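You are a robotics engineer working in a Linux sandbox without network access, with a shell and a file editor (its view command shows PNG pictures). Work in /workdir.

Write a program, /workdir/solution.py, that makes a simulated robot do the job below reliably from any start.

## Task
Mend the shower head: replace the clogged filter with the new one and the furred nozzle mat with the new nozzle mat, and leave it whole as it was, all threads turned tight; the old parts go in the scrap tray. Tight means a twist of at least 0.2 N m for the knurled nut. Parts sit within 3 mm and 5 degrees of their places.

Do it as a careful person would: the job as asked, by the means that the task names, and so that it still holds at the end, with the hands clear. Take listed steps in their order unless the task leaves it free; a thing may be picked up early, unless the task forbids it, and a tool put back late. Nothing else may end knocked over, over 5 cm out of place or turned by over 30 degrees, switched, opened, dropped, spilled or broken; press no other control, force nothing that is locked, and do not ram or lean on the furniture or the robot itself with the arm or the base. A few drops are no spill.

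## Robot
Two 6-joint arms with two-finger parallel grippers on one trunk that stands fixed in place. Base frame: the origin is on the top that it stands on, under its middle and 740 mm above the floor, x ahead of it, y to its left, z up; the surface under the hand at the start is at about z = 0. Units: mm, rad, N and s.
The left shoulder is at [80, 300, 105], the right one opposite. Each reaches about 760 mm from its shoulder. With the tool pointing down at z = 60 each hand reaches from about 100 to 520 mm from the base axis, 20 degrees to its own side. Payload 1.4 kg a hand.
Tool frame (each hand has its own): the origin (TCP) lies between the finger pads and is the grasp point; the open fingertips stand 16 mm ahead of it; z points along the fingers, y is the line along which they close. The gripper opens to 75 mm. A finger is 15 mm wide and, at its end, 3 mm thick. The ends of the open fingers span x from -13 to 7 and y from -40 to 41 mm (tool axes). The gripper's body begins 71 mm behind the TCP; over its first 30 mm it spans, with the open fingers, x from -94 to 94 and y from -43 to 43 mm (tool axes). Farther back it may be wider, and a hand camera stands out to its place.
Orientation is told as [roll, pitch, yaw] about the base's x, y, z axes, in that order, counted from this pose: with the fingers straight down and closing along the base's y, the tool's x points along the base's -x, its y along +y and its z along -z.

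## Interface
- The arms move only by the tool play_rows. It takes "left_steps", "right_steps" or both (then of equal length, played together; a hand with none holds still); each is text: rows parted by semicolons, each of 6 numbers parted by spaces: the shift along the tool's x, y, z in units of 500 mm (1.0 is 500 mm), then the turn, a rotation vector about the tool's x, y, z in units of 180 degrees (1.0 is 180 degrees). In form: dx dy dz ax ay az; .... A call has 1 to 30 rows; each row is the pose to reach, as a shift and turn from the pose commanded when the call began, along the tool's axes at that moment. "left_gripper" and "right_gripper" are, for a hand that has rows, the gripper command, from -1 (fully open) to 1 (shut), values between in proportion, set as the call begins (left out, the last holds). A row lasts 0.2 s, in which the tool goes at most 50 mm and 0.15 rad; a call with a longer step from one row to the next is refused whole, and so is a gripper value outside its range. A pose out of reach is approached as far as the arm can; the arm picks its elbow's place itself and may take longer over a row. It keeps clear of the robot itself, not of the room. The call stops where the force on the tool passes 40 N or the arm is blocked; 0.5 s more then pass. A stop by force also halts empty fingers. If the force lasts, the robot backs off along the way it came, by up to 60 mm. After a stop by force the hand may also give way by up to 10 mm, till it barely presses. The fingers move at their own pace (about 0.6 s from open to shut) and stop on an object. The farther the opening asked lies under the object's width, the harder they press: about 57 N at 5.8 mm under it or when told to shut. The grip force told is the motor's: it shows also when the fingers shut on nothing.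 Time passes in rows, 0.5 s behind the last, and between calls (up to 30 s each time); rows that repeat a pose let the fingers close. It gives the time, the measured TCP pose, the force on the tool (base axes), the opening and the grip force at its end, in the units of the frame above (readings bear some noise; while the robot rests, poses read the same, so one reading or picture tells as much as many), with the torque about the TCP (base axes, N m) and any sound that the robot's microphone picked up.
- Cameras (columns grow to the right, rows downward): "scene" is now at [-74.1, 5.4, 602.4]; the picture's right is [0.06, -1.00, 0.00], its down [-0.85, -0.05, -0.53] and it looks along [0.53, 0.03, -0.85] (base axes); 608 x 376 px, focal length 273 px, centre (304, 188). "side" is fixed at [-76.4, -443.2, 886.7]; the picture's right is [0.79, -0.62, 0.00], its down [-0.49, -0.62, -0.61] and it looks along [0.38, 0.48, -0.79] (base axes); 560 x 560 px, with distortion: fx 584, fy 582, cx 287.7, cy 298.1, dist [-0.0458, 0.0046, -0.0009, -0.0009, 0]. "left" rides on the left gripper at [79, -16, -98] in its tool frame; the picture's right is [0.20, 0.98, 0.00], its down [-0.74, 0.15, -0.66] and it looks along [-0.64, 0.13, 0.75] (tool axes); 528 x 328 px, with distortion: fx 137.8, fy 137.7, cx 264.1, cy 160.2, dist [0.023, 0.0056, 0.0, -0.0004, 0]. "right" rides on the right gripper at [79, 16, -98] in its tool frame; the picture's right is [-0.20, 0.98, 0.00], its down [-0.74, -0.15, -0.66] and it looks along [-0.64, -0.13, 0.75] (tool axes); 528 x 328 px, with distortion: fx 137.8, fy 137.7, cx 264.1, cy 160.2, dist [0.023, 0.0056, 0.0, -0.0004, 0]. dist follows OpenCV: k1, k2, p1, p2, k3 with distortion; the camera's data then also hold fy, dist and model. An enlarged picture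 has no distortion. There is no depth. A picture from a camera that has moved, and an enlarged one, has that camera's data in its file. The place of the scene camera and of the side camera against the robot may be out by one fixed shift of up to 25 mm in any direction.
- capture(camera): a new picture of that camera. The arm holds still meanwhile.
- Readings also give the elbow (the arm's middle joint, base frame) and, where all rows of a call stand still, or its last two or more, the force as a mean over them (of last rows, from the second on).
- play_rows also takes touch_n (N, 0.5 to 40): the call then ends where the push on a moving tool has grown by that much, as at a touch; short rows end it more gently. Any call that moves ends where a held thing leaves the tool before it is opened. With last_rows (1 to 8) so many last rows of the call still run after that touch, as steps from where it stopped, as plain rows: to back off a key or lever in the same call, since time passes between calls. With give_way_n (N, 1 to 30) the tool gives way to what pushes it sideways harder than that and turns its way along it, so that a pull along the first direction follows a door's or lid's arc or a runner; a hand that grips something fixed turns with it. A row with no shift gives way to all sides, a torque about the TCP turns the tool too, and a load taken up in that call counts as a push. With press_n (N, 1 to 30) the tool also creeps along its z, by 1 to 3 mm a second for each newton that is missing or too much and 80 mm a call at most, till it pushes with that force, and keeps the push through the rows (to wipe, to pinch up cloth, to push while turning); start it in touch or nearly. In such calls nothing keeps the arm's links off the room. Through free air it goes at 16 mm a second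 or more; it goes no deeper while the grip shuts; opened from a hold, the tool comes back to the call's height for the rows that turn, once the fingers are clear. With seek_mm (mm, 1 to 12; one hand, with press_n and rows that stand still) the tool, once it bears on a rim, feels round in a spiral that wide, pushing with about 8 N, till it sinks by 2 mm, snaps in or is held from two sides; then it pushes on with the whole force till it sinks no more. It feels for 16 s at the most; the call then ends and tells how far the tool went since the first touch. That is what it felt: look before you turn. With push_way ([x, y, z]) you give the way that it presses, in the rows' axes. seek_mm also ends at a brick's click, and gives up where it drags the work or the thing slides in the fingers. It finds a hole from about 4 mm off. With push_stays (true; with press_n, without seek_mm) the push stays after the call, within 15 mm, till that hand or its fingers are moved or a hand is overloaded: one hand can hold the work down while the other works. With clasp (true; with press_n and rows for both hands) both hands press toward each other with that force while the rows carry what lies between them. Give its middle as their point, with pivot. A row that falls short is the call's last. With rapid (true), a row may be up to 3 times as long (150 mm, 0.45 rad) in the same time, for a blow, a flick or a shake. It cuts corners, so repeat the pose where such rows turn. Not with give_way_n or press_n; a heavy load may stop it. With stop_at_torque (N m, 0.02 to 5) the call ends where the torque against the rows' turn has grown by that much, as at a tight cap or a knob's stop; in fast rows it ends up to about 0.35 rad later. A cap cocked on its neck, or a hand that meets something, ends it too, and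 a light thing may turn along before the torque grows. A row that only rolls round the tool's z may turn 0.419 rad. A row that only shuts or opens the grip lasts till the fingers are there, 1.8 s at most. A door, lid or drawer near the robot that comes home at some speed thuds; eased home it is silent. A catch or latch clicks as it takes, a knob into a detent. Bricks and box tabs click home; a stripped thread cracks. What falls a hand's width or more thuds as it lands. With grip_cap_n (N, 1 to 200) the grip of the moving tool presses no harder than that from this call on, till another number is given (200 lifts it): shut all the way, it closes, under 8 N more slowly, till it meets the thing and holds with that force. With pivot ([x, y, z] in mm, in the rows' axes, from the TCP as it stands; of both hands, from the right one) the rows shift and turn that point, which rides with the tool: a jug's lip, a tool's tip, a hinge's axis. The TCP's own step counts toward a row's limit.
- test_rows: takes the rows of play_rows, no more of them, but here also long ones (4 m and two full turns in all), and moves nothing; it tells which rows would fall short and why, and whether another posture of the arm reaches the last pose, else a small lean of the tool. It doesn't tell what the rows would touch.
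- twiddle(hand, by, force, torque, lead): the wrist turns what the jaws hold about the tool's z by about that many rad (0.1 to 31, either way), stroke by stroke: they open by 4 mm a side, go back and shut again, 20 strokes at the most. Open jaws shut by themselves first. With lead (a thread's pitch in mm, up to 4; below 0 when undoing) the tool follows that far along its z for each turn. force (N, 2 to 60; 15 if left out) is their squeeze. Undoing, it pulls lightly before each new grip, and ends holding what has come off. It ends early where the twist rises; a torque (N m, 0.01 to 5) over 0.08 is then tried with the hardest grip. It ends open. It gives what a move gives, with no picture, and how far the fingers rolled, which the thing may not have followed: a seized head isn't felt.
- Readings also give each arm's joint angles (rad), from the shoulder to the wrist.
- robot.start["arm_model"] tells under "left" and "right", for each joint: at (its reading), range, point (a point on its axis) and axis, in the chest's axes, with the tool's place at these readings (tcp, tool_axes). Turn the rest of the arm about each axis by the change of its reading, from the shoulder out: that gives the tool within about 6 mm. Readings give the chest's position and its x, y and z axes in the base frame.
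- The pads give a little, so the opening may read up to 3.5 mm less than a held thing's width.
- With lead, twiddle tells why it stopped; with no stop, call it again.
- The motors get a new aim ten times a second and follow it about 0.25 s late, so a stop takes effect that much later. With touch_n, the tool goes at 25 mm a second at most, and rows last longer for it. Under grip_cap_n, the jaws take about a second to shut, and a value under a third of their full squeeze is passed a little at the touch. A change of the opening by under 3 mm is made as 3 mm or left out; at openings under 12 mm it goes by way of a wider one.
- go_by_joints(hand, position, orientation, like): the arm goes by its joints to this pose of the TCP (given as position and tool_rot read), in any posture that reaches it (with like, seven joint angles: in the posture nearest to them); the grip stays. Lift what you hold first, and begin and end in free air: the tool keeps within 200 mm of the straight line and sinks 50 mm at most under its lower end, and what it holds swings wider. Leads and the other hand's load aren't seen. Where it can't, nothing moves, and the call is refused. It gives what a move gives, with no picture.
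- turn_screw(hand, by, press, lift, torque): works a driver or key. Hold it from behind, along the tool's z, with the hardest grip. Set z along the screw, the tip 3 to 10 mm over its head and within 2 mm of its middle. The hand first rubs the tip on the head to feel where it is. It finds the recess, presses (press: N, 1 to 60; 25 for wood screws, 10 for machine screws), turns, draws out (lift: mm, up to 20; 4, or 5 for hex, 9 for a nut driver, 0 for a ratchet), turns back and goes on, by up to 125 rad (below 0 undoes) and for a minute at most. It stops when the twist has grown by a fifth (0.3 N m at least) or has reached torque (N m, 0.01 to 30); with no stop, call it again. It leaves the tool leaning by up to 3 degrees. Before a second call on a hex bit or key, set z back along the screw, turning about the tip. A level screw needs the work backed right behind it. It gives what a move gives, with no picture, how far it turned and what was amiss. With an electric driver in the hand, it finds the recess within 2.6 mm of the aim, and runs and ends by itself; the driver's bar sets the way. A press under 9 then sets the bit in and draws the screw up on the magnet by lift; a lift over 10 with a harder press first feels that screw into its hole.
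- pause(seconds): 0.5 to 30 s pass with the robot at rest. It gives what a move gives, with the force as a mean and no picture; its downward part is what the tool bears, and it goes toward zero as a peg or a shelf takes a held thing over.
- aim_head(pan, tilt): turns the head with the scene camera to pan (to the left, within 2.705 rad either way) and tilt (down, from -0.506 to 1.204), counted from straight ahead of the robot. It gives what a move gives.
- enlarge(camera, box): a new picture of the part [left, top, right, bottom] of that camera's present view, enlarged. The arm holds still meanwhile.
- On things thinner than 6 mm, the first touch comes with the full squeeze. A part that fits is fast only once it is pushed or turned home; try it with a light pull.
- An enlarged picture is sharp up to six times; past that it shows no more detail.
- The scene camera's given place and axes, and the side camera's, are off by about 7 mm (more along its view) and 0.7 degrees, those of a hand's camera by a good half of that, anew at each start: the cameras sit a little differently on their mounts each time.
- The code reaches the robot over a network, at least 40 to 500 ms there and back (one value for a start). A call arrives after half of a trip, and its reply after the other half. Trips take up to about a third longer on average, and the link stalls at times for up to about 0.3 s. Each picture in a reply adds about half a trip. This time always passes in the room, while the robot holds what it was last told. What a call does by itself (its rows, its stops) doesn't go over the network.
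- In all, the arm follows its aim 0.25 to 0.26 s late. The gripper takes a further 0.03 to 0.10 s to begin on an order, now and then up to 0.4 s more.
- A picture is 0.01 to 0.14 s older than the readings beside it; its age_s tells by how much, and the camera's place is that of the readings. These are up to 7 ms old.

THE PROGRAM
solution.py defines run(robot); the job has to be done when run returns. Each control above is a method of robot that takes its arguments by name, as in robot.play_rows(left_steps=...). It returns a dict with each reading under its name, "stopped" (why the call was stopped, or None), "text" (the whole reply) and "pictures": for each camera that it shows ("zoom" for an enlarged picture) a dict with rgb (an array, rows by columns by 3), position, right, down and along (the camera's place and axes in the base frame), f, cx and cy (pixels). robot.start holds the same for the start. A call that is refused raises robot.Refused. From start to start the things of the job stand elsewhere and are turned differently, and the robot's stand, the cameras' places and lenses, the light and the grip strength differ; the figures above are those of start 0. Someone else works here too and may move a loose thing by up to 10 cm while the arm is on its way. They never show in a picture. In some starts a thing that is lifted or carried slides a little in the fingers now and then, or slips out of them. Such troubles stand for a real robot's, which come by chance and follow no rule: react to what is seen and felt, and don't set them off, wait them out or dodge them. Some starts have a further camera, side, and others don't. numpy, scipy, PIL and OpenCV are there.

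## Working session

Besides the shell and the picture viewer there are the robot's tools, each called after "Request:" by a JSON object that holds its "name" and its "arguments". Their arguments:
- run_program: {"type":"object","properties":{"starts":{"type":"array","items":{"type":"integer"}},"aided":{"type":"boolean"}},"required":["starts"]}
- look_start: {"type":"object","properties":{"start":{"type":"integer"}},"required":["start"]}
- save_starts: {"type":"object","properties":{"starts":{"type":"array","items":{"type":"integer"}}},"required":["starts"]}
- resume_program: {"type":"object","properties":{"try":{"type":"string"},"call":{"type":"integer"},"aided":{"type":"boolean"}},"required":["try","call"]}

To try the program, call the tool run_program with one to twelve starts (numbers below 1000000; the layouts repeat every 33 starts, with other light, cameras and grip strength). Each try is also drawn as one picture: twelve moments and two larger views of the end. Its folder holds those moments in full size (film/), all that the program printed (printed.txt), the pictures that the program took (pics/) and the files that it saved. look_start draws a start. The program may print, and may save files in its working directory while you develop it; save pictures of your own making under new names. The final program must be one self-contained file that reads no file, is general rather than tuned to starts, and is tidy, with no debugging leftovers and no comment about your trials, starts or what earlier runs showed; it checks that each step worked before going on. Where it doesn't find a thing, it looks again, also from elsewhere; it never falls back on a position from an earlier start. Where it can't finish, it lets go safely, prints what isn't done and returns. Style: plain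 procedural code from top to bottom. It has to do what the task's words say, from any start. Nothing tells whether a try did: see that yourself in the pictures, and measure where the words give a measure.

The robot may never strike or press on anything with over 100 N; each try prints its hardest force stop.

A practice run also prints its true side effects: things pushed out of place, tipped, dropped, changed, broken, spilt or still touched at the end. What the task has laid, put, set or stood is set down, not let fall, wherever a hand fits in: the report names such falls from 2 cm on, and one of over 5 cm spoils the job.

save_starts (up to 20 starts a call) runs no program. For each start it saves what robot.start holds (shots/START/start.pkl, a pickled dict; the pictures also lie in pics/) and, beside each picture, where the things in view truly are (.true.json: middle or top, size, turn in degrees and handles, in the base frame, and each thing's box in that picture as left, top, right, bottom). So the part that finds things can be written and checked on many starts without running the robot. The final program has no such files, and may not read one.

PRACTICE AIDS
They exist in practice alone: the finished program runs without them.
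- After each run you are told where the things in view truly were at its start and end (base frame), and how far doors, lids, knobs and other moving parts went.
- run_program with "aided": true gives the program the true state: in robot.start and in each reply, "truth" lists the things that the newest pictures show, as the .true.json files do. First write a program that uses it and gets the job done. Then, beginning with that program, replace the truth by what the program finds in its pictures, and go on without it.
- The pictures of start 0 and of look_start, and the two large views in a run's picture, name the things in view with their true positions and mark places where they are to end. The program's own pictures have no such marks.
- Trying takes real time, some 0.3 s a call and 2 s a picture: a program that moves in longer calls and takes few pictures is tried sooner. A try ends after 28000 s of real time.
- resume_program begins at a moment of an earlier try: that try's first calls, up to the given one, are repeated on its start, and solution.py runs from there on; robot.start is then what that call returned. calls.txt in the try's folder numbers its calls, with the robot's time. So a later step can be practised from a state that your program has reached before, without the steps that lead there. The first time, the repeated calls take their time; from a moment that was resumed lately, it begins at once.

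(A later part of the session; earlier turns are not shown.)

```bash
cd /workdir/dev && cat p2_vision.py
```

```text
# ---------------------------------------------------------------- pictures

def project(picture, points):
    """Pixel column and row of points, in a picture without distortion."""
    d = np.asarray(points, float) - picture["position"]
    depth = np.maximum(d @ picture["along"], 1.0)
    return np.stack([picture["cx"] - 0.5 + picture["f"] * (d @ picture["right"]) / depth,
                     picture["cy"] - 0.5 + picture["f"] * (d @ picture["down"]) / depth], -1)


def sight_lines(picture, pixels):
    x, y = np.moveaxis((pixels + 0.5 - [picture["cx"], picture["cy"]]) / picture["f"], -1, 0)
    return picture["along"] + x[..., None] * picture["right"] + y[..., None] * picture["down"]


def sample(image, pixels):
    pixels = np.clip(pixels, -9, 9999).astype(np.float32)
    return cv2.remap(image, pixels[..., 0], pixels[..., 1], cv2.INTER_LINEAR, borderValue=(np.nan,) * 3)


def prepared(picture):
    """The picture with its tones: shade, warmth and greenness, the last two free of shadows."""
    picture = {key: np.array(picture[key]) for key in ("rgb", "position", "right", "down", "along", "f", "cx", "cy")}
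    red, green, blue = np.moveaxis(np.log(cv2.GaussianBlur(picture["rgb"].astype(np.float32), (0, 0), 0.7) + 15), -1, 0)
    picture["tones"] = np.dstack([(red + green + blue) / 6, red - blue, 2 * green - red - blue])
    return picture


def moved(picture, rotation, shift):
    """The picture with its camera turned and shifted."""
    turned = {key: rotation @ picture[key] for key in ("right", "down", "along")}
    return {**picture, **turned, "position": rotation @ picture["position"] + shift}


def hand_picture(arm, place=None, radius=0.0):
    """What the hand's camera sees within a radius of a place, or all that it sees."""
    (tcp, axes), (read_tcp, read_axes) = hand_pose(arm), read_pose(arm)
    size = np.array(arm["camera"]["rgb"].shape[1::-1])
    low, high = np.zeros(2), size
    if place is not None:
        pixels = project(arm["camera"], (place + ring(radius, 8, np.arange(0, 6.3, 0.2)) - tcp) @ axes - arm["lens"])
        low = np.clip(pixels.min(0), 0, size - 60)
        high = np.clip(pixels.max(0), low + 60, size)
    reply = arm["robot"].enlarge(camera=arm["hand"], box=[int(v) for v in (*low, *high)])
    rotation = axes @ read_axes.T
    return moved(prepared(reply["pictures"]["zoom"]), rotation, tcp + axes @ arm["lens"] - rotation @ read_tcp)


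def colours(picture, points):
    """Tones at these points, counted from the tone of the table's wood in that picture."""
    tones = picture["tones"].reshape(-1, 3)
    wooden = tones[(tones[:, 1] > 0.3) & (tones[:, 2] > -0.25)]
    return sample(picture["tones"], project(picture, points)) - np.median(wooden if len(wooden) else tones, 0)


def is_wood(colour):
    return (colour[..., 1] > -0.25) & (colour[..., 2] > -0.3)


def is_red(colour):
    return (colour[..., 1] > -0.25) & (colour[..., 2] < -0.45)


def grid(middle, half, step):
    ticks = np.arange(-int(half / step), int(half / step) + 1) * step
    x, y = np.meshgrid(ticks, ticks)
    return np.dstack([x, y, 0 * x]) + middle


def ring(radius, height, angles):
    return np.stack(np.broadcast_arrays(radius * np.cos(angles), radius * np.sin(angles), height), -1)


# ---------------------------------------------------------------- round parts

def roundness(picture, part, middle, half, step):
    """For each place of a level grid, how well the edges there follow the part's circles."""
    total, weights = 0.0, 0.0
    for radius, height in CIRCLES[part]:
        if radius < 3 * step:
            continue
        kernel = grid(0, radius + 2 * step, step) @ [1, 1j, 0]
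        band = np.maximum(0, 1 - np.abs(np.abs(kernel) - radius) / step)
        wide = (int(half / step) + len(band) // 2 + 0.5) * step
        flat = cv2.GaussianBlur(sample(picture["tones"], project(picture, grid(middle + height * UP, wide, step))), (0, 0), 1)
        slope = np.nan_to_num(np.gradient(flat, axis=1) + 1j * np.gradient(flat, axis=0))
        edges = (slope ** 2).sum(-1) / ((np.abs(slope) ** 2).sum(-1) + 0.03 ** 2)
        match = fftconvolve(edges, band * np.exp(-2j * np.angle(kernel)) / band.sum(), "valid").real
        total, weights = total + match * radius ** 0.5, weights + radius ** 0.5
    return total / weights


def peaks(score, count, apart):
    tops = np.argwhere(score >= cv2.dilate(score, np.ones((apart, apart))))
    return sorted(map(tuple, tops), key=lambda at: -score[at])[:count]


def edge_lines(picture, radius, height, place, axes, width):
    """Sight lines through the clearest edge within a width of a circle, all the way round."""
    offsets = np.linspace(-width, width, 41)
    angles = np.linspace(0, 2 * np.pi, int(20 * radius ** 0.5), endpoint=False)
    pixels = project(picture, place + ring(radius + offsets, height, angles[:, None]) @ axes.T)
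    across = pixels[:, -1:] - pixels[:, :1]
    across /= np.linalg.norm(across, axis=-1, keepdims=True) + 1e-9
    jump = sample(picture["tones"], pixels + across) - sample(picture["tones"], pixels - across)
    jump = np.nan_to_num(np.linalg.norm(jump, axis=-1))
    crest = (jump[:, 1:-1] >= jump[:, :-2]) & (jump[:, 1:-1] >= jump[:, 2:]) & (jump[:, 1:-1] > 0.05)
    best = (crest * (jump * np.exp(-(offsets / width) ** 2))[:, 1:-1]).argmax(1) + 1
    return sight_lines(picture, pixels[np.arange(len(angles)), best][crest.any(1)]), len(angles)


def fit_circles(picture, part, place, axes, widths):
    """Fit the part's circles to the picture: its place, its axes and the share of edge found."""
    circles = CIRCLES[part]
    pose = np.r_[place, 0, 0]

    def misses(pose):
        now = turn([*pose[3:], 0]) @ axes
        eye, result = (picture["position"] - pose[:3]) @ now, []
        for (radius, height), (lines, _) in zip(circles, found):
            lines = lines @ now
            points = eye + lines * (height - eye[2]) / lines[:, 2:]
            result.append(np.hypot(points[:, 0], points[:, 1]) - radius)
        return np.concatenate(result)

    def cost(pose):
        miss = misses(pose) / (width / 5)
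        return np.r_[np.sign(miss) * np.sqrt(np.log1p(miss ** 2)), pose[3:] / 0.04]

    for width in widths:
        found = [edge_lines(picture, *circle, pose[:3], turn([*pose[3:], 0]) @ axes, width) for circle in circles]
        pose = least_squares(cost, pose, x_scale=[1, 1, 1, 0.02, 0.02], max_nfev=15).x
    share = (np.abs(misses(pose)) < widths[-1] / 3).sum() / sum(count for _, count in found)
    return dict(kind=part, place=pose[:3], axes=turn([*pose[3:], 0]) @ axes, share=share, picture=picture)


def fit_part(picture, part, guess, half, depth, tilts=((0, 0, 0),)):
    """The best fit of the part within half across and depth up or down of a guess, near one of these tilts."""
    starts, step, radius = [], 1.0 if len(tilts) == 1 else 1.5, CIRCLES[part][0][0]
    for tilt in tilts:
        axes = turn(tilt)
        middle = guess + 0.8 * radius * np.hypot(*axes[:2, 2]) * UP
        righted = moved(picture, axes.T, -middle @ axes)
        for rise in np.arange(-depth, depth + 1, 4.0 * step):
            score = roundness(righted, part, rise * UP, half, step)
            starts += [(score[at], middle + axes @ grid(rise * UP, half, step)[at], axes) for at in peaks(score, 3, 5)]
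    starts.sort(key=lambda start: -start[0])
    fits = []
    for _, place, axes in starts[:min(4 + len(tilts), 40)]:
        fits.append(fit_circles(picture, part, place, axes, (3 * step, 2.5 * step, 2, 1.5, 1, 1)))
        if np.linalg.norm(fits[-1]["place"] - place) > min(20, 0.6 * radius):
            fits[-1]["share"] = 0.0
    return max(fits, key=lambda fit: fit["share"])


def round_shades(fit, radii, height, angles):
    points = fit["place"] + ring(np.array(radii)[:, None], height, angles) @ fit["axes"].T
    return sample(fit["picture"]["tones"], project(fit["picture"], points))


def mat_yaw(fit):
    """Direction of a straight row of nozzles, which comes again every sixth of a turn."""
    angles = np.radians(np.arange(0, 360, 0.5))
    score = np.zeros(len(angles))
    for radius, count in NOZZLE_RINGS:
        shade = round_shades(fit, radius + np.arange(-2, 2.1, 0.5), 5.0, angles)[..., 0].mean(0)
        beside = round_shades(fit, [radius - 4.5, radius + 4.5], 5.0, angles)[..., 0].mean(0)
        wave = np.clip(np.nan_to_num(shade - beside), -0.15, 0.15) @ np.exp(-1j * count * angles)
        score += (wave * np.exp(1j * count * angles)).real
    return angles[score.argmin()]


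def frame_yaw(fit):
    """Direction of one of the frame's three spokes."""
    angles, radii = np.radians(np.arange(0, 360, 0.5)), np.arange(26, 48, 0.5)
    tones = round_shades(fit, radii, 6.0, angles)
    across = (np.roll(tones, -1, 1) - np.roll(tones, 1, 1)) / (2 * angles[1] * radii[:, None, None])
    across, outward = (across ** 2).sum(-1), (np.gradient(tones, 0.5, axis=0) ** 2).sum(-1)
    edges = np.nan_to_num((across - outward) / (across + outward + 0.06 ** 2))
    score = sum(np.roll(row, side * round(2.0 / radius / angles[1])) for row, radius in zip(edges, radii) for side in (-1, 1))
    score = sum(np.roll(score, k) for k in range(-2, 3))
    return angles[score.reshape(3, -1).sum(0).argmax()]


# ---------------------------------------------------------------- a nut that has tumbled

def glint(picture, middle, half, step):
    """For each place of a level grid, how much it looks like a lone small piece of bright metal."""
    colour = colours(picture, grid(middle + 18 * UP, half + 30, step))
    metal = (colour[..., 0] > -0.2) & (colour[..., 1] > -1.0) & (colour[..., 1] < -0.25)
    distance = np.abs(grid(0, 30, step) @ [1, 1j, 0])
    inner, outer = distance < 10, (distance > 21) & (distance < 30)
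    return (fftconvolve(metal, inner / inner.sum(), "valid")
            - fftconvolve(~(is_wood(colour) | is_red(colour)), 1.5 * outer / outer.sum(), "valid"))


def fit_lying_nut(picture, guess, half):
    """A nut on its side: the place on the table under it, and the way of its ribs toward the camera."""
    guess = guess * [1, 1, 0]
    score = glint(picture, guess, half, 1.0)
    points = grid(guess, half, 1.0)
    place = points.reshape(-1, 3)[score.argmax()]
    place = points[(score > score.max() - 0.15) & (np.linalg.norm(points - place, axis=-1) < 12)].mean(0)
    shade = sample(picture["tones"], project(picture, grid(place + 20 * UP, 9, 0.25)))[..., 0]
    fine = np.nan_to_num(shade - cv2.GaussianBlur(shade, (0, 0), 2))
    slope, box = np.gradient(fine, axis=1) + 1j * np.gradient(fine, axis=0), np.ones((5, 5)) / 25
    ribs = fftconvolve(slope ** 2, box, "same") / (fftconvolve(np.abs(slope) ** 2, box, "same") + 0.004 ** 2)
    way = ring(1, 0, np.angle(-ribs.sum()) / 2)
    way *= np.sign(way @ (picture["position"] - place))
    return dict(kind="lying nut", place=place, axes=np.eye(3), share=score.max(), picture=picture, way=way)


def shows_bore(picture, middle, normal, half):
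    """Whether the nut's face with this normal, within half of this middle, is the one with the hole."""
    axes = turn(np.cross(UP, normal) * np.pi / 2)
    return roundness(moved(picture, axes.T, -middle @ axes), "bore", np.zeros(3), half, 0.4).max() > 0.5 + 0.15 * normal[2]


# ---------------------------------------------------------------- the tray

def tray_gap(points, middle, yaw):
    """How far points lie outside the tray's outline; below zero inside it."""
    return (np.abs((points - middle) @ turn(yaw * UP))[..., :2] - TRAY_HALF).max(-1)


def fit_tray(picture, guess, half, rises):
    """The red rectangle near a guess: the middle of its foot and the way of its long side, or None."""
    best, near = None, grid(0, 140, 4.0)
    for rise in rises:
        points = grid(guess + rise * UP, half, 4.0)
        colour = colours(picture, points + (TRAY_RIM - 2) * UP)
        red = is_red(colour)
        if red.sum() < 250:
            continue
        for yaw in np.radians(np.arange(0, 180, 3)):
            gap = tray_gap(near, 0, yaw)
            inside = np.clip(0.5 - gap / 6, 0, 1)
            score = fftconvolve(red, inside, "same") - fftconvolve(is_wood(colour), inside * (gap > -12), "same")
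            score /= red.sum()
            if score.max() > (best["score"] if best else 0.6):
                best = dict(score=score.max(), place=points.reshape(-1, 3)[score.argmax()], yaw=yaw)
    return best


# ---------------------------------------------------------------- the hands' cameras

def fingertip_pixels(grey, behind):
    """The topmost pixel of each dark shape that reaches into the picture from below."""
    darker = grey < 0.88 * behind
    if not darker.any():
        return []
    finger = darker & (grey < (behind + np.median(grey[darker])) / 2)
    finger = cv2.morphologyEx(finger.astype(np.uint8), cv2.MORPH_OPEN, np.ones((3, 3)))
    count, labels, stats, _ = cv2.connectedComponentsWithStats(finger)
    tips = []
    for label in range(1, count):
        top, area = stats[label, [cv2.CC_STAT_TOP, cv2.CC_STAT_AREA]]
        if area > 500:
            tips.append([np.nonzero(labels[top:top + 6] == label)[1].mean(), top - 0.5])
    return tips


def lens_shift(shots):
    """How far a hand camera sits from its given place, from the fingertips in its pictures."""
    greys = [cv2.GaussianBlur(picture["rgb"].mean(2), (0, 0), 1) for picture, _, _ in shots]
    seen = [np.reshape(fingertip_pixels(grey, np.max(greys, 0)) or [-999, -999], (-1, 2)) for grey in greys]

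    def misses(shift):
        result = []
        for (picture, (tcp, axes), opening), pixels in zip(shots, seen):
            for side in (-1, 1):
                offsets = project(picture, tcp + axes @ ([6, side * (opening / 2 + 1.65), 15.5] - shift)) - pixels
                result.append(min(offsets, key=np.linalg.norm))
        return np.ravel(result)

    fits = [least_squares(misses, [x, y, 0.0], loss="cauchy", f_scale=2) for x in (-6, 0, 6) for y in (-5, 0, 5)]
    best = min(fits, key=lambda fit: fit.cost)
    agreeing = (np.linalg.norm(best.fun.reshape(-1, 2), axis=1) < 2.5).sum()
    return best.x if agreeing >= 2 * len(shots) - 1 and np.abs(best.x).max() < 15 else None


def calibrate_camera(arm):
    """Find the camera's true seat; against a dark ground the hand turns and tries again."""
    for twist in (0.0, -0.8, 0.8, -1.6, 1.6):
        glide(arm, tip_place(arm), twist * arm["side"])
        shots = []
        for opening in (26, 45, 75):
            set_fingers(arm, opening)
            picture = arm["robot"].enlarge(camera=arm["hand"], box=[205, 96, 323, 169])["pictures"]["zoom"]
            shots.append((prepared(picture), read_pose(arm), reading(arm, "opening")))
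        shift = lens_shift(shots)
        if shift is not None:
            arm["lens"] = shift
            return
    raise Trouble("the %s camera does not show the fingertips" % arm["hand"])
```

```bash
cd /workdir/dev && sed -n 1,440p p3_job.py
```

```text
# ---------------------------------------------------------------- the table

CELL = 4.0
TABLE = grid(np.array([200.0, 0.0, 0.0]), 800, CELL)


def kind_of(name):
    return name.split()[-1]


def radius_of(name):
    return CIRCLES[kind_of(name)][0][0]


def apart(points, place):
    return np.linalg.norm((np.asarray(points) - place)[..., :2], axis=-1)


def room_in(free):
    return np.minimum(cv2.distanceTransform(free.astype(np.uint8), cv2.DIST_L2, 5), len(free)) * CELL


def on_map(cells, points):
    return sample(cells.astype(np.float32), (points - TABLE[0, 0])[..., :2] / CELL)


def stand_place(job, arm, twist=0.0):
    """The foot of the stud's axis, as this arm reckons it with its hand at this twist."""
    if arm["stand"] is None:
        return job["places"]["head"]
    return arm["stand"]["foot"] + [np.cos(twist), np.sin(twist)] @ arm["stand"]["sway"]


def scene_picture(job, box=None):
    robot = job["robot"]
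    reply = robot.enlarge(camera="scene", box=box) if box else robot.capture(camera="scene")
    return moved(prepared(reply["pictures"]["zoom" if box else "scene"]), np.eye(3), job["scene shift"])


def behind_arms(job, picture):
    """The cells of the table that the arms hide in a scene picture."""
    mask = np.zeros(picture["rgb"].shape[:2], np.float32)
    for arm in job["arms"]:
        tcp, axes, _, points = chain(arm, read_joints(arm))
        knots = [np.r_[arm["foot"], 0], *points, tcp, tcp + axes @ arm["camera"]["position"]]
        for point in np.linspace(knots[:-1], knots[1:], 8).reshape(-1, 3):
            depth = (point - picture["position"]) @ picture["along"]
            if depth > 50:
                cv2.circle(mask, project(picture, point).astype(int).tolist(), int(80 * picture["f"] / depth), 1, -1)
    return ~(sample(mask, project(picture, TABLE)) < 0.5)


def map_table(job):
    """Note where the table is bare and where large unknown things, like the leaflet, stand."""
    picture = scene_picture(job)
    colour, hidden = colours(picture, TABLE), behind_arms(job, picture)
    job["bare"] = is_wood(colour) | job["bare"] & hidden
    unknown = ~(is_wood(colour) | is_red(colour) | hidden)
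    for name, place in job["places"].items():
        top = place + (SEAT["head"] if name == "head" else 0) * UP
        sight = top - picture["position"]
        for middle in (place, top - sight * top[2] / sight[2]):
            unknown &= apart(TABLE, middle) > radius_of(name) + 15
    large = cv2.morphologyEx(unknown.astype(np.uint8), cv2.MORPH_OPEN, np.ones((17, 17))) > 0
    job["tall"] = large | job["tall"] & hidden
    return picture


def skyline(job, arm, without=None):
    """The height of what stands on each cell of the table; the leaflet leans back, so it rises in steps."""
    heights = 90 * np.ceil(np.minimum(room_in(job["tall"]) / 45, 3))
    stand = stand_place(job, arm)
    things = [(place, radius_of(name), 16) for name, place in job["places"].items()
              if name != "head" and apart(place, job["places"].get(without, stand)) > 20]
    things += [(stand, 60, 88 if "frame" in job["stack"] else 80), (stand, 16, 110)]
    things += [(np.r_[other["foot"], 0], 55, 400) for other in job["arms"]]
    for place, radius, top in things:
        heights = np.maximum(heights, top * (apart(TABLE, place) < radius))
    wall = np.abs(tray_gap(TABLE, job["tray"]["place"], job["tray"]["yaw"]) + 2) < 3
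    return np.maximum(heights, TRAY_RIM * wall)


def hand_outline(arm, width):
    """Points of the hand as it shuts on this width, and points on its camera's line of sight, in tool axes."""
    side = np.vstack([np.add(FINGER_OUTLINE, [0, width / 2 + gap, 0]) for gap in (-1, 4, 9)] + [BODY_OUTLINE])
    return (np.r_[side * [1, 1, -1], side * [1, -1, -1]] + FINGERTIPS,
            np.linspace(FINGERTIPS, arm["camera"]["position"], 12)[3:])


def grip_options(arm, place, axis):
    """Twists and leans to choose from; for a part that lies askew, those that lean its way."""
    way, tilt = np.arctan2(axis[1], axis[0]) - polar(arm, place)[1], np.arccos(axis[2])
    if not 0 < tilt < 3:
        leans = (MOST_LEAN, -MOST_LEAN) if tilt else LEANS[:1] if arm["held"] else LEANS
        return [(twist, lean) for lean in leans for twist in np.linspace(-1.9, 1.9, 27)]
    options = [(wrapped(way + flip + swerve), -np.cos(flip) * min(tilt, MOST_LEAN) * share)
               for flip in (0, np.pi) for swerve in (0, -0.04 / tilt, 0.04 / tilt) for share in (1, 0.6, 0.2)]
    return [option for option in options if abs(option[0]) < 1.9]


def rated_grips(job, arm, name, place, axis=UP):
    """The twists and leans for a part at a place, best first, by the room that they leave the hand."""
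    kind, heights = kind_of(name), skyline(job, arm, name)
    gaps = {top: room_in(heights < top) - room_in(heights >= top) for top in np.unique(heights)[1:]}
    outline, sight = hand_outline(arm, GRIP_WIDTH[kind])
    place = place + (0 if arm["held"] else GRIP_HEIGHT[kind]) * UP
    grips, present_twist = [], hand_twist(arm)
    for twist, lean in grip_options(arm, place, axis):
        posed = leaning(arm, lean)
        tcp, axes, joint_axes, joint_points = chain(arm, posture(posed, place, twist) + arm["slack"])
        wrist_motor = joint_points[5] + 68 * arm["side"] * joint_axes[5] + 30 * axes[:, 2] + np.outer([-30, 30], joint_axes[4])
        points = np.r_[tcp + np.r_[sight, outline] @ axes.T, wrist_motor][None]
        room = np.min([np.maximum(on_map(gap, points), 2 * (points[..., 2] - top)) for top, gap in gaps.items()], 0)[0]
        score = min(room[len(sight):].min(), 25) + 0.4 * min(room[:len(sight)].min(), 15)
        score -= 85 * np.arccos(min(1, -axes[2] @ posed["lean"][:, 2]))
        score -= 1.5 * abs(twist - present_twist) + 18 * abs(abs(lean) - min(np.arccos(axis[2]), MOST_LEAN)) ** 0.5
        score -= sum(4 + 25 * np.exp(-6 * (twist - failed) ** 2) for hand, failed in job["failed grips"] if hand == arm["hand"])
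        grips.append((score, twist, lean))
    return sorted(grips, reverse=True)


def go_over(job, arm, name, place, axis=UP):
    """Go over a place with the best grip in which the arm can come down to it; gives the twist."""
    make_way(job, arm)
    height, refused = place[2] + 45, []
    around = place + np.r_[ring(6, 30, np.arange(4) * np.pi / 2), ring(6, -3, np.arange(8) * np.pi / 4)]
    for _, twist, lean in rated_grips(job, arm, name, place, axis):
        if all(abs(twist - other[0]) > 0.2 or lean != other[1] for other in refused):
            postures = route(job, arm, place, twist, height, lean)
            if in_reach(arm, postures[::2] + along({**leaning(arm, lean), "joints": postures[-1]}, around, twist)):
                travel(job, arm, place, twist, height, lean)
                return twist
            refused.append((twist, lean))
    job["failed grips"] += [(arm["hand"], twist) for twist, _ in refused]
    raise Trouble("the %s arm does not reach the place of the %s" % (arm["hand"], name))


def free_spot(job, name, arms):
    """A bare place for a part, in easy reach of these arms and not far to carry."""
    map_table(job)
    heights = skyline(job, arms[0], name)
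    room = room_in(job["bare"] & (heights == 0)) - max(radius_of(name), 35)
    cost = apart(TABLE, tip_place(arms[0])) + 15 * np.maximum(0, 35 - room)
    for clear, wanted in ((~job["tall"], 160), (heights < 200, 135), (heights < 50, 100)):
        cost += 4 * np.maximum(0, wanted - room_in(clear))
    for arm in job["arms"]:
        distance, bearing = polar(arm, TABLE)
        if any(arm is user for user in arms):
            cost += 4 * np.maximum(0, np.abs(distance - 290) - 90)
            cost[~reaches(arm, TABLE, 20) | (np.abs(bearing) > 1.7)] = np.inf
        else:
            cost += np.clip(3 * (REACH + 30 - distance), 0, 150)
    cost[room < 10] = np.inf
    if np.isinf(cost.min()):
        raise Trouble("there is no free place for the " + name)
    return TABLE.reshape(-1, 3)[cost.argmin()]


def safe_height(job, arm, points):
    """The height at which the hand, its load and its wrist pass over everything near these points."""
    over_stand = np.interp(apart(points, stand_place(job, arm)), [150, 190], [126 if arm["stand"] else 145, CARRY_HEIGHT])
    return np.maximum(over_stand, np.interp(on_map(room_in(~job["tall"]), points[None])[0], [170, 220], [140, 0]))


def leaning(arm, lean):
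    """The arm with its hand tipped about the line of its fingers; a load is kept level instead."""
    return arm if arm["held"] else {**arm, "lean": turn([0, lean, 0])}


def route(job, arm, place, twist, height=0.0, lean=0.0):
    """Postures that rise, cross the table and end over a place, at a safe height or the one given.

    The hand turns and leans only on the stretch that is clear of the arm's foot and of the trunk."""
    start, start_twist = tip_place(arm), hand_twist(arm)
    start_lean = hand_pose(arm)[1].T @ pointing_down(hand_yaw(arm))
    swing = turn_between(start_lean, leaning(arm, lean)["lean"])
    count = int(max(apart(start, place) / 18, np.linalg.norm([*swing, twist - start_twist]) / 0.12, (height - start[2]) / 15)) + 2
    distance, bearing = polar(arm, np.linspace(start, place, count))
    if apart(start, place) > 36 or abs(twist - start_twist) > 0.24:
        distance, bearing = np.maximum(distance, 195), np.maximum(bearing * arm["side"], -1.15) * arm["side"]
    middle = np.r_[arm["foot"], 0] + ring(distance, 0, bearing)
    out = np.linspace(start, middle[0], int(apart(start, middle[0]) / 18) + 1)
    back = np.linspace(place, middle[-1], int(apart(place, middle[-1]) / 18) + 1)[::-1]
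    path = np.r_[out, middle, back]
    path[:, 2] = np.maximum(safe_height(job, arm, path), np.linspace(min(start[2], 150), height, len(path)))
    rise = np.linspace(start, path[0], int(abs(path[0, 2] - start[2]) / 12) + 1, endpoint=False)
    shares = np.r_[np.zeros(len(rise) + len(out)), np.linspace(0, 1, count), np.ones(len(back))]
    postures = [arm["joints"]]
    for point, share in zip(np.r_[rise, path], shares):
        posed = {**arm, "lean": turn(share * swing) @ start_lean}
        postures.append(posture(posed, point, start_twist + share * (twist - start_twist), postures[-1]))
    return postures[1:]


def travel(job, arm, place, twist, height=0.0, lean=0.0):
    play(arm, route(job, arm, place, twist, height, lean))
    arm["lean"] = leaning(arm, lean)["lean"]


def park(job, arm, bearing=0.2):
    if not arm["parked"] or bearing != 0.2:
        travel(job, arm, np.r_[arm["foot"], 0] + ring(195, 0, bearing * arm["side"]), 0.0, 150)
        arm["parked"] = bearing == 0.2


def make_way(job, arm):
    for other in job["arms"]:
        if other is not arm:
            park(job, other)


def reaches(arm, place, spare=0.0):
    """Whether a place is near enough for the arm and not behind the trunk."""
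    distance, bearing = polar(arm, place)
    return (distance < REACH - spare) & ((bearing * arm["side"] > -1.35) | (distance < 240))


def nearest_arm(job, place):
    return min(job["arms"], key=lambda arm: polar(arm, place)[0])


# ---------------------------------------------------------------- searching

def views(job):
    """Pictures of the table, from one standpoint after another."""
    for arm in job["arms"]:
        park(job, arm)
    picture = map_table(job)
    yield picture
    rows, columns = picture["rgb"].shape[:2]
    for left, top in ((0.25, 0.25), (0.05, 0.1), (0.45, 0.1), (0.05, 0.45), (0.45, 0.45)):
        yield scene_picture(job, [int(v) for v in np.array([left, top, left + 0.5, top + 0.5]) * [columns, rows, columns, rows]])
    if "main" in job:
        for twist in (0.0, 1.5, -1.5):
            go_to_stand(job, job["main"], twist, 140)
            yield hand_picture(job["main"])
    for arm in job["arms"]:
        make_way(job, arm)
        for bearing in (0.9, 0.3, -0.3, -0.9):
            park(job, arm, bearing)
            yield hand_picture(arm)
            yield scene_picture(job)
        park(job, arm)
    pan, tilt = job["robot"].start["head pan, tilt"]
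    for other_pan in (-0.8, 0.8):
        job["robot"].aim_head(pan=other_pan, tilt=1.0)
        picture = scene_picture(job)
        job["robot"].aim_head(pan=pan, tilt=min(tilt, 1.2))
        yield picture


def looks_like(name, picture, place):
    """Whether the colours on and around a round thing are those of the part."""
    angles, radius = np.arange(0, 6.28, 0.15), radius_of(name)
    inside = colours(picture, place + ring(radius * np.array([[0.45], [0.6], [0.75]]), CIRCLES[kind_of(name)][0][1], angles))
    around = colours(picture, place + ring(radius + np.array([[15], [25]]), 0, angles))
    coolest, warmest = WARMTH[name]
    fitting = (inside[..., 1] > coolest) & (inside[..., 1] < warmest) & ~is_red(inside)
    return fitting.mean() > 0.5 and (is_wood(around) | is_red(around)).mean() > 0.3


def spot(job, name, picture):
    """Where a picture shows the part, or None."""
    middle = np.array([250.0, 0.0, SEAT["head"] if name == "head" else 0.0])
    score = glint(picture, middle, 650, 2.0) if name == "nut" else roundness(picture, kind_of(name), middle, 650, 2.0)
    points = grid(middle, 650, 2.0)
    taken = [(place, radius_of(other) + 12 * (name == "nut")) for other, place in job["places"].items() if other != name]
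    taken += [(place, 20) for place in job["false leads"]] + [(np.zeros(3), 70)]
    for at in peaks(score, 15, 9):
        place = points[at]
        free = all(apart(place, other) > radius for other, radius in taken)
        alike = score[at] > 0.5 if name == "nut" else score[at] > 0.45 and looks_like(name, picture, place)
        if free and alike and 90 < polar(nearest_arm(job, place), place)[0] < 600:
            return place * [1, 1, 0]
    return None


def find(job, names):
    """Look for these things till all are found."""
    missing = list(names)
    for picture in views(job):
        for name in list(missing):
            found = fit_tray(picture, TABLE[200, 200], 700, [-8]) if name == "tray" else spot(job, name, picture)
            if found is not None:
                (job if name == "tray" else job["places"])[name] = found
                missing.remove(name)
        if not missing:
            return
    job["false leads"] = []
    raise Trouble("found no " + " and no ".join(missing))


# ---------------------------------------------------------------- measuring from close by

def look(arm, kind, guess, half, depth):
    """Fit a part in a new picture of the hand's camera: level if it seems so, else askew."""
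    picture = hand_picture(arm, guess, radius_of(kind) + half + 10)
    fit = fit_part(picture, kind, guess, half, depth)
    if fit["share"] < 0.55 and kind in SEAT_PLAY:
        askew = fit_part(picture, kind, guess, half, 1.5 * depth + 12, ASKEW)
        if askew["share"] > max(0.38, fit["share"] + 0.03):
            return askew
    return fit


def look_at_loose(arm, kind, guess, half):
    """Fit a loose part. The nut is sought in a thin layer only, as hubs look like it from another distance."""
    fit = look(arm, kind, guess, half, 8 if kind == "nut" else 4 * (half // 12))
    if kind == "nut" and fit["share"] < 0.8 and guess[2] < 50:
        lying = fit_lying_nut(fit["picture"], guess, half)
        if lying["share"] > 0.5:
            return lying
    return fit


def look_around(job, arm, kind, place):
    """Fit a loose part near a place, on the table or on top of the shower head."""
    stand = stand_place(job, arm, hand_twist(arm))
    fit = look_at_loose(arm, kind, np.r_[place[:2], 4], 60)
    if apart(place, stand) < 75:
        on_top = look_at_loose(arm, kind, stand + 88 * UP, 60)
        seated = apart(on_top["place"], stand) < 12 and on_top["place"][2] - stand[2] < 90
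        if on_top["share"] > fit["share"] and apart(on_top["place"], stand) < 62 and not seated:
            return on_top
    return fit


def sight_tray(job, arm):
    """Measure the tray anew; tells whether it is where it was thought to be."""
    before = job["tray"]["place"]
    seen = fit_tray(hand_picture(arm), before * [1, 1, 0], 260, np.arange(-16, 17, 4))
    if seen is None:
        find(job, ["tray"])
        return False
    job["tray"] = seen
    return apart(seen["place"], before) < 8


def level_by(arm, fit, trust=1.0):
    """Put the tilt that a level thing seems to have down to the wrist; gives the thing's place anew."""
    joints = read_joints(arm)
    tcp, axes, joint_axes, _ = chain(arm, joints + arm["slack"])
    change = np.zeros(7)
    change[4:6] = np.linalg.solve(joint_axes[4:6, :2].T, np.cross(fit["axes"][:, 2], UP)[:2])
    arm["slack"] = np.clip(arm["slack"] + trust * change, -0.16, 0.16)
    new_tcp, new_axes = hand_pose(arm)
    return new_tcp + new_axes @ ((fit["place"] - tcp) @ axes)


def go_to_stand(job, arm, twist, height=0.0):
    make_way(job, arm)
    if arm["stand"]:
        arm["slack"] = arm["stand"]["slack"]
    travel(job, arm, stand_place(job, arm, twist), twist, height)


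def look_at_stand(arm, kind, foot, half, depth):
    fit = look(arm, kind, foot + SEAT[kind] * UP, half, depth)
    if fit["share"] < 0.45:
        raise Trouble("the %s is not seen on the stand" % kind)
    return fit


def fit_on_stud(picture, foot, kinds):
    """The best fit of one of these parts, on its seat or caught on the stud's shoulder."""
    levels = [(kind, SEAT[kind]) for kind in kinds]
    levels += [(kind, STUD_SHOULDER - HOLE_HEIGHT[kind]) for kind in kinds if kind in HOLE_HEIGHT]
    fit = max((fit_part(picture, kind, foot + level * UP, 4, 0) for kind, level in levels), key=lambda fit: fit["share"])
    return {**fit, "miss": fit["place"] - foot - SEAT[fit["kind"]] * UP}


def learn_stand(job, arm, twists):
    """Measure the stand with this arm by its uppermost wide part, at each of these twists of the hand."""
    kind = ("bowl", "bowl", "mat", "frame", "head")[len(job["stack"])]
    go_to_stand(job, arm, twists[0])
    foot, feet = level_by(arm, look_at_stand(arm, kind, stand_place(job, arm), 60, 20)) - SEAT[kind] * UP, []
    for twist in twists:
        glide(arm, foot + 122 * UP, twist)
        fit = look_at_stand(arm, kind, foot, 16, 8)
        feet.append((fit["place"] if feet else level_by(arm, fit)) - SEAT[kind] * UP)
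    terms = np.c_[np.full(len(twists), 1000.0), np.cos(twists), np.sin(twists)]
    solution = np.linalg.lstsq(terms, np.array(feet), rcond=None)[0]
    arm["stand"] = dict(slack=arm["slack"], foot=1000 * solution[0], sway=solution[1:], looks=0)


def check_stand(job, arm):
    """Fit the uppermost part under the nut; the rigid parts also refine the stand's place."""
    twist = WORK_TWIST * arm["side"]
    if arm["stand"] is None:
        learn_stand(job, arm, [twist])
    go_to_stand(job, arm, twist)
    stand, foot = arm["stand"], stand_place(job, arm, twist)
    play(arm, shaken(posture(arm, foot + 119 * UP, twist, arm["joints"])), 75)
    picture = hand_picture(arm, foot + SEAT["frame"] * UP, 82)
    fit = fit_on_stud(picture, foot, ["head"] if "nut" in job["stack"] else ["bowl", "mat", "frame"])
    if fit["kind"] != "mat" and fit["share"] > 0.55 and np.linalg.norm(fit["miss"] * [1, 1, 2]) < 4:
        stand["looks"] += 1
        stand["foot"] = stand["foot"] + fit["miss"] / min(stand["looks"], 3)
    if fit["kind"] == "bowl":
        inside = fit_on_stud(picture, foot, ["filter"])
        return inside if inside["share"] > 0.4 else fit
    return fit


def check_grip(arm):
    """Measure how the held part sits in the fingers; a nut that is being righted shows no clear outline."""
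    kind = kind_of(arm["held"])
    if kind == "nut" and arm["lean"][2, 2] < np.cos(0.5):
        return
    tcp, axes = hand_pose(arm)
    fit = look(arm, kind, tip_place(arm), 12, 8)
    if fit["share"] < 0.3:
        raise Trouble("the %s is not seen in the hand" % arm["held"])
    arm["tip"] = (fit["place"] - tcp) @ axes
    if kind in ("mat", "frame"):
        arm["lean"] = lean_of(fit["axes"][:, 2], axes)
        arm["spin"] = (mat_yaw(fit) + np.pi / 6 if kind == "mat" else frame_yaw(fit)) - hand_yaw(arm)


# ---------------------------------------------------------------- taking and setting down

def holds(arm, name):
    return -4.5 < reading(arm, "opening") - GRIP_WIDTH[kind_of(name)] < 1.5


def note_held(arm, name):
    arm["held"] = name
    arm["tip"] = FINGERTIPS + (GRIP_HEIGHT[kind_of(name)] if name else 0) * arm["lean"][:, 2]


def grasp(arm, name, grip, twist):
    """Bring the fingertips down round a part to the place of the grip, and shut them."""
    grip = grip + 4 * abs(arm["lean"][0, 2]) * UP
    set_fingers(arm, GRIP_WIDTH[kind_of(name)] + 18)
    glide(arm, grip + 20 * UP, twist, 12)
    settle(arm, grip + 20 * UP, twist, 1.5)
    glide(arm, grip, twist, 5)
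    if tip_place(arm)[2] > grip[2] + 6:
```

```bash
cd /workdir/dev && sed -n 441,870p p3_job.py
```

```text
        raise Trouble("the fingers do not get down beside the " + name)
    settle(arm, grip, twist, 1.0)
    set_fingers(arm, 0)
    if not holds(arm, name):
        let_go(arm, name)
        raise Trouble("the fingers did not get the " + name)


def let_go(arm, name):
    set_fingers(arm, min(75, max(GRIP_WIDTH[kind_of(name)], reading(arm, "opening")) + 16))
    note_held(arm, None)
    glide(arm, tip_place(arm) + 25 * UP, hand_twist(arm), 6)


def lay_down(arm, place, twist):
    """Set the held part down at a place; gives where it lies."""
    name = arm["held"]
    start = place + (18 + 15 * abs(arm["lean"][0, 2])) * UP
    glide(arm, start, twist, 10)
    if not place[2] - 28 < sink(arm, start, twist, place[2] - 30) < start[2] - 1:
        raise Trouble("the %s finds no level rest" % name)
    place = tip_place(arm)
    let_go(arm, name)
    return place


def set_aside(job, arm, also_for=()):
    name = arm["held"]
    place = free_spot(job, name, [arm, *also_for])
    twist = go_over(job, arm, name, place)
    check_grip(arm)
    job["places"][name] = lay_down(arm, place, twist)


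def sight_part(job, arm, name, fit):
    """Note where a fitted part lies; gives its place and its axis."""
    askew = fit["axes"][2, 2] < np.cos(0.16) and name != "nut"
    trust = 1.0 if radius_of(name) > 50 else 0.5 * (name != "nut" and arm["stand"] is None)
    job["places"][name] = level_by(arm, fit, 0.0 if askew or fit["place"][2] > 50 else trust)
    return job["places"][name], fit["axes"][:, 2] if askew else UP


def close_in(job, arm, name):
    """Bring the open hand over a loose part, looking till it lies right under it; gives the twist and the last fit."""
    kind, place, axis, misses = kind_of(name), job["places"][name], UP, 0
    place = np.r_[place[:2], 88 * (apart(place, stand_place(job, arm)) < 60)]
    for _ in range(8):
        twist = go_over(job, arm, name, place, axis)
        set_fingers(arm, GRIP_WIDTH[kind] + 18)
        first = look_around(job, arm, kind, place)
        if first["share"] < 0.35 + 0.15 * (kind == "nut"):
            job["failed grips"].append((arm["hand"], twist))
            misses += 1
            if misses < 3:
                continue
            job["false leads"].append(job["places"].pop(name))
            raise Trouble("the %s is not where it was thought to be" % name)
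        before, axis_before = place, axis
        place, axis = sight_part(job, arm, name, first)
        by_tray = tray_gap(place, job["tray"]["place"], job["tray"]["yaw"]) < 40
        if apart(place, before) > 12 or axis @ axis_before < np.cos(0.15) or by_tray and not sight_tray(job, arm):
            continue
        glide(arm, place + (28 + 20 * np.arccos(axis[2])) * UP, twist, 12)
        second = look_at_loose(arm, kind, place, 25)
        job["failed grips"].append((arm["hand"], twist))
        if second["share"] > 0.6 * first["share"] and apart(second["place"], place) < 12:
            return twist, second
    raise Trouble("the %s does not stay in one place" % name)


def grasp_tumbled_nut(job, arm, fit):
    """Grip a nut that lies on its cap or on its side with a leaning hand; gives the twist and the nut's axis."""
    place, axis = fit["place"] * [1, 1, 0], -UP
    if fit["kind"] == "lying nut":
        travel(job, arm, place, wrapped(np.arctan2(*fit["way"][1::-1]) - polar(arm, place)[1], np.pi))
        fit = fit_lying_nut(hand_picture(arm, place, 55), place, 20)
        place, way = fit["place"], fit["way"]
        axis = -way if shows_bore(fit["picture"], place + 13 * UP + 7 * way, way, 10) else way
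    twist = go_over(job, arm, "nut", place, axis)
    place = place + 7 * hand_pose(arm)[1][:, 2] * [1, 1, 0]
    set_fingers(arm, 54)
    glide(arm, place + 32 * UP, twist, 10)
    settle(arm, place + 32 * UP, twist, 1.5)
    glide(arm, place + (sink(arm, place + 30 * UP, twist, -12) + 3) * UP, twist)
    set_fingers(arm, 0)
    if not holds(arm, "nut"):
        raise Trouble("the fingers did not get the nut")
    return twist, axis


def pick_up(job, arm, name):
    """Take a loose part up; tells whether it lay level, and so is fit to be used as it is held."""
    kind = kind_of(name)
    if arm["stand"] is None and apart(job["places"][name], job["places"]["head"]) < 150:
        learn_stand(job, arm, [WORK_TWIST * arm["side"]])
    twist, fit = close_in(job, arm, name)
    place, axis = sight_part(job, arm, name, fit)
    clear = place[2] < 50 and (kind != "nut" or fit["share"] > 0.8)
    if fit["kind"] == "lying nut" or kind == "nut" and clear and shows_bore(fit["picture"], place + 13.5 * UP, UP, 1.5):
        twist, axis = grasp_tumbled_nut(job, arm, fit)
    else:
        grasp(arm, name, place + (GRIP_HEIGHT[kind] + 4) * axis + 4 * hand_pose(arm)[1][:, 2], twist)
    note_held(arm, name)
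    del job["places"][name], job["failed grips"][:]
    glide(arm, tip_place(arm) + 22 * UP, twist, 6)
    if axis[2] < 1:
        arm["lean"] = lean_of(axis, hand_pose(arm)[1])
        go_over(job, arm, name, place)
    check_grip(arm)
    return clear and axis[2] == 1


def take_off(job, arm, name):
    """Take the uppermost part off the stud."""
    kind, twist = kind_of(name), WORK_TWIST * arm["side"]
    fit = check_stand(job, arm)
    if kind == "nut":
        job.setdefault("spokes", frame_yaw(fit))
        twist = unscrew(job, arm)
    else:
        raised = fit["miss"][2] * (fit["kind"] == kind and fit["miss"][2] > 10)
        grasp(arm, name, stand_place(job, arm, twist) + (SEAT[kind] + raised + GRIP_HEIGHT[kind]) * UP, twist)
    note_held(arm, job["stack"].pop())
    foot = stand_place(job, arm, twist)
    if kind == "frame":
        # A mat that rises with the frame is shaken off while the stud still guides it.
        for height in (STUD_TOP - 3, STUD_TOP + 2, STUD_TOP + 7):
            glide(arm, foot + height * UP, twist, 3)
            settle(arm, foot + height * UP, twist, 0.8)
    glide(arm, foot + (STUD_TOP + (27 if kind == "frame" else 12)) * UP, twist, 3)
    if not holds(arm, name):
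        raise Trouble("the %s stayed on the stud" % name)


def find_again(job, name):
    """Look for a lost part all over the table, and then under the frame, to which a mat can cling."""
    try:
        find(job, [name])
    except Trouble:
        if "frame" not in job["places"]:
            raise
        job["places"][name] = job["places"]["frame"]
        move_part(job, "frame", set_aside)


def choose_taker(job, arm, name):
    """The arm that is to take a part up: this one, unless the other is much better placed."""
    head = job["places"]["head"]
    if name in job["stack"]:
        return arm if reaches(arm, head, 20) else job["main"]
    if name not in job["places"]:
        find_again(job, name)
    place = job["places"][name]
    if apart(place, head) < 50:
        return job["main"]
    able = [other for other in job["arms"] if reaches(other, place)] or [nearest_arm(job, place)]
    return max(able, key=lambda other: rated_grips(job, other, name, place)[0][0] + 14 * (other is arm))


def fetch(job, arm, name):
    """Get a part upright into this hand, by way of a free place on the table if need be."""
    for _ in range(5):
        taker, level = next((other for other in job["arms"] if other["held"] == name), None), True
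        if taker is None:
            taker = choose_taker(job, arm, name)
            if name in job["stack"]:
                take_off(job, taker, name)
            else:
                level = pick_up(job, taker, name)
        if taker is arm and level and arm["lean"][2, 2] > np.cos(0.1):
            return
        set_aside(job, taker, [arm])
    raise Trouble("the %s cannot be handed over" % name)


def scrap(job, arm):
    """Lay the held part on the tray's floor, the mat toward one end and the filter at the other."""
    name, settled = arm["held"], False
    for _ in range(6):
        tray = job["tray"]
        ways = ring(np.array([1, -1]), 0, tray["yaw"])
        if name == "old mat":
            job["filter end"] = min(ways, key=lambda way: abs(polar(arm, tray["place"] + 64 * way)[0] - 300))
        way = max(ways, key=lambda way: way @ job["filter end"])
        place = tray["place"] + (-21 if name == "old mat" else 63) * way + TRAY_FLOOR * UP
        if settled:
            break
        go_over(job, arm, name, place)
        check_grip(arm)
        settled = sight_tray(job, arm)
    place = job["places"][name] = lay_down(arm, place, hand_twist(arm))
    glide(arm, place + 60 * UP, hand_twist(arm))
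    sight_tray(job, arm)
    if tray_gap(place, job["tray"]["place"], job["tray"]["yaw"]) > 5 - radius_of(name):
        raise Trouble("the %s does not lie in the tray" % name)


# ---------------------------------------------------------------- the stud and its thread

def search_pattern(step):
    """Offsets to try in turn round a hole's expected place."""
    return ring(step * np.sqrt(np.arange(10) / 2), 0, np.arange(10) * 2.4)


def mounting_twist(job, arm):
    """The twist at which the held part has the turn that the shower head's parts had."""
    usual, period = WORK_TWIST * arm["side"], {"mat": np.pi / 3, "frame": 2 * np.pi / 3}.get(kind_of(arm["held"]))
    if period is None:
        return usual
    twist = usual + wrapped(job["spokes"] - arm["spin"] - polar(arm, stand_place(job, arm, usual))[1] - usual, period)
    return twist - arm["side"] * period * (abs(twist) > 1.9)


def mount(job, arm):
    """Thread the held part onto the stud and lower it to its seat."""
    name = arm["held"]
    kind = kind_of(name)
    height = mouth = STUD_TOP - HOLE_HEIGHT[kind]
    go_to_stand(job, arm, mounting_twist(job, arm))
    for offset in search_pattern(1.5):
        off_stud = height > mouth - 4
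        if off_stud:
            check_grip(arm)
        twist = mounting_twist(job, arm)
        foot = stand_place(job, arm, twist) + offset
        start = foot + (mouth + 5 if off_stud else height + 3) * UP
        glide(arm, start, twist, 4)
        if off_stud:
            settle(arm, start, twist)
        height = work_down(arm, start, twist, foot[2] + SEAT[kind] + SEAT_PLAY[kind]) - foot[2]
        if height < SEAT[kind] + SEAT_PLAY[kind]:
            break
    else:
        set_aside(job, arm)
        raise Trouble("the %s does not go onto the stud" % name)
    job["stack"].append(name)
    let_go(arm, name)
    fit = check_stand(job, arm)
    if fit["kind"] != kind or fit["miss"][2] > SEAT_PLAY[kind]:
        raise Trouble("the %s does not sit on its seat" % name)


def roll(job, arm, twists, heights, offset=0.0, **limits):
    """Turn the hand about the stud from one twist and height to another."""
    count = int(abs(twists[1] - twists[0]) / 0.14) + 2
    twists = np.linspace(*twists, count)
    places = [stand_place(job, arm, twist) + offset + height * UP for twist, height in zip(twists, np.linspace(*heights, count))]
    play(arm, along(arm, places, twists), **limits)


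def grip_nut(job, arm, twist, raised):
    """Take a new grip on the nut, which stands so far over its seat; gives the height of the grip."""
    height = SEAT["nut"] + GRIP_HEIGHT["nut"] + raised
    set_fingers(arm, 50)
    roll(job, arm, (hand_twist(arm), twist), (tip_place(arm)[2] - stand_place(job, arm, twist)[2], height))
    for _ in range(3):
        settle(arm, stand_place(job, arm, twist) + height * UP, twist, 1.2)
        set_fingers(arm, 0)
        if holds(arm, "nut"):
            return height
        height += 2 if reading(arm, "opening") > GRIP_WIDTH["nut"] else -3
        set_fingers(arm, 50)
    raise Trouble("the fingers do not get the nut")


def comes_off(arm):
    """Pull lightly on the nut; the hand stays up if the nut follows."""
    start, twist, joints = tip_place(arm), hand_twist(arm), arm["joints"]
    glide(arm, start + 8 * UP, twist, 3)
    if tip_place(arm)[2] - start[2] > 4 and holds(arm, "nut"):
        return True
    play(arm, [joints] * 2)
    return False


def unscrew(job, arm):
    """Undo the nut stroke by stroke till it comes off; gives the twist at which it did."""
    lead = PITCH * STROKE / np.pi
    for stroke in range(30):
        height = grip_nut(job, arm, -STROKE, min(0.9 * lead * stroke, 7))
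        roll(job, arm, (-STROKE, STROKE), (height, height + lead))
        if comes_off(arm):
            return STROKE
    raise Trouble("the nut does not come off")


def start_nut(job, arm):
    """Set the held nut on the stud and turn it till its thread has taken."""
    for offset in search_pattern(2.2)[:7]:
        go_to_stand(job, arm, STROKE)
        foot = stand_place(job, arm, STROKE) + offset
        glide(arm, foot + (STUD_TOP + 8) * UP, STROKE)
        settle(arm, foot + (STUD_TOP + 6) * UP, STROKE)
        height = sink(arm, foot + (STUD_TOP + 6) * UP, STROKE, foot[2] + SEAT["nut"]) - foot[2]
        if height < SEAT["nut"] + 1:
            continue
        roll(job, arm, (STROKE, -STROKE), (height - 4, height - 5), offset)
        roll(job, arm, (-STROKE, -STROKE), (height - 5, height - 1), offset)
        if not comes_off(arm):
            job["stack"].append("nut")
            let_go(arm, "nut")
            return
    set_aside(job, arm)
    raise Trouble("the nut's thread does not take")


def tighten(job, arm):
    """Run the nut down till it has stood against the torque in two strokes running."""
    lead, free_torques, firm = PITCH * STROKE / np.pi, [], 0
    while firm < 2:
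        raised = max(0, 6.5 - lead * len(free_torques))
        height = grip_nut(job, arm, STROKE, raised)
        try:
            roll(job, arm, (STROKE, -STROKE), (height, height - min(lead, raised)), stop_at_torque=TIGHT)
        except Trouble:
            pass
        torque = reading(arm, "ft_torque")[2]
        if "torque" in str(arm["reply"]["stopped"]) or torque > np.median(free_torques[:8] or torque) + TIGHT:
            firm += 1
        else:
            free_torques, firm = free_torques + [torque], 0
        if len(free_torques) > 24:
            raise Trouble("the nut does not come tight")
    let_go(arm, "nut")
    if len(free_torques) < 8:
        raise Trouble("the nut binds before it is down")


def fasten(job, arm):
    start_nut(job, arm)
    tighten(job, arm)


# ---------------------------------------------------------------- the job

def on_stud(job, name):
    """Whether the part is the uppermost on the stud: the nut by feel, the others by sight."""
    arm = job["main"]
    fit = check_stand(job, arm)
    if name != "nut":
        return fit["kind"] == kind_of(name) and fit["share"] > (0.4 if fit["kind"] == "filter" else 0.55)
    glide(arm, stand_place(job, arm, hand_twist(arm)) + (SEAT["nut"] + 9) * UP, hand_twist(arm), 5)
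    set_fingers(arm, 18)
    felt = holds(arm, name)
    let_go(arm, name)
    return felt


def recover(job, name):
    """Take stock after a mishap: is the part in a hand, on the stud or loose?"""
    for arm in job["arms"]:
        if arm["held"] and holds(arm, name):
            return
        if arm["held"]:
            job["places"][name] = tip_place(arm)
        if arm["held"] or reading(arm, "grip_force") > 5:
            let_go(arm, name)
    if name in job["stack"]:
        job["stack"].remove(name)
        job["places"][name] = job["places"]["head"]
    if name in job["places"] and apart(job["places"][name], job["places"]["head"]) < 35 and on_stud(job, name):
        job["stack"].append(name)
        del job["places"][name]


def move_part(job, name, put):
    """Bring one part to where it belongs, trying again after a mishap."""
    job["false leads"], job["failed grips"] = [], []
    for attempt in range(10):
        arm = job["main"]
        if put is scrap and not reaches(arm, job["tray"]["place"], 20):
            arm = nearest_arm(job, job["tray"]["place"])
        try:
            if attempt:
                recover(job, name)
            fetch(job, arm, name)
            put(job, arm)
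            return
        except Trouble:
            if attempt == 9:
                raise


def prepare(job):
    """Clear the view, calibrate the hands' cameras and find the things of the job."""
    for arm in job["arms"]:
        start = tip_place(arm)
        glide(arm, np.r_[start[:2], max(start[2], 135)], hand_twist(arm))
        glide(arm, np.r_[arm["foot"], 150] + ring(195, 0, 0.2 * arm["side"]), 0.0, 30)
        calibrate_camera(arm)
        glide(arm, tip_place(arm), 0.0)
        arm["parked"] = True
    find(job, ["head"])
    arm = job["main"] = nearest_arm(job, job["places"]["head"])
    learn_stand(job, arm, [0.0, -STROKE * arm["side"], STROKE * arm["side"]])
    job["scene shift"] = (stand_place(job, arm) - job["places"]["head"]) * [1, 1, 0]
    job["places"]["head"] = job["places"]["head"] + job["scene shift"]
    find(job, ["tray", "new mat", "new filter"])
    map_table(job)


def withdraw(job, arm):
    """Set down what the hand still holds and take the hand clear."""
    try:
        if arm["held"] and arm["held"] not in job["stack"]:
            set_aside(job, arm)
        set_fingers(arm, 75)
        park(job, arm)
    except (Trouble, job["robot"].Refused) as trouble:
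        print("The %s hand is not back in its place: %s." % (arm["hand"], trouble))


def run(robot):
    job = {"robot": robot, "arms": [make_arm(robot, "left"), make_arm(robot, "right")],
           "stack": ["old filter", "old mat", "frame", "nut"], "places": {}, "false leads": [], "failed grips": [],
           "scene shift": np.zeros(3), "bare": np.zeros(TABLE.shape[:2], bool), "tall": np.zeros(TABLE.shape[:2], bool)}
    steps = [("unscrewing the nut", "nut", set_aside), ("taking the frame off", "frame", set_aside),
             ("scrapping the furred mat", "old mat", scrap), ("scrapping the clogged filter", "old filter", scrap),
             ("fitting the new filter", "new filter", mount), ("fitting the new mat", "new mat", mount),
             ("refitting the frame", "frame", mount), ("tightening the nut", "nut", fasten)]
    try:
        prepare(job)
        while steps:
            move_part(job, *steps[0][1:])
            del steps[0]
        print("The shower head is mended.")
    except (Trouble, robot.Refused) as trouble:
        print("Not done: %s, because %s." % (", ".join(step[0] for step in steps), trouble))
    for arm in sorted(job["arms"], key=lambda arm: arm["parked"]):
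        withdraw(job, arm)
```

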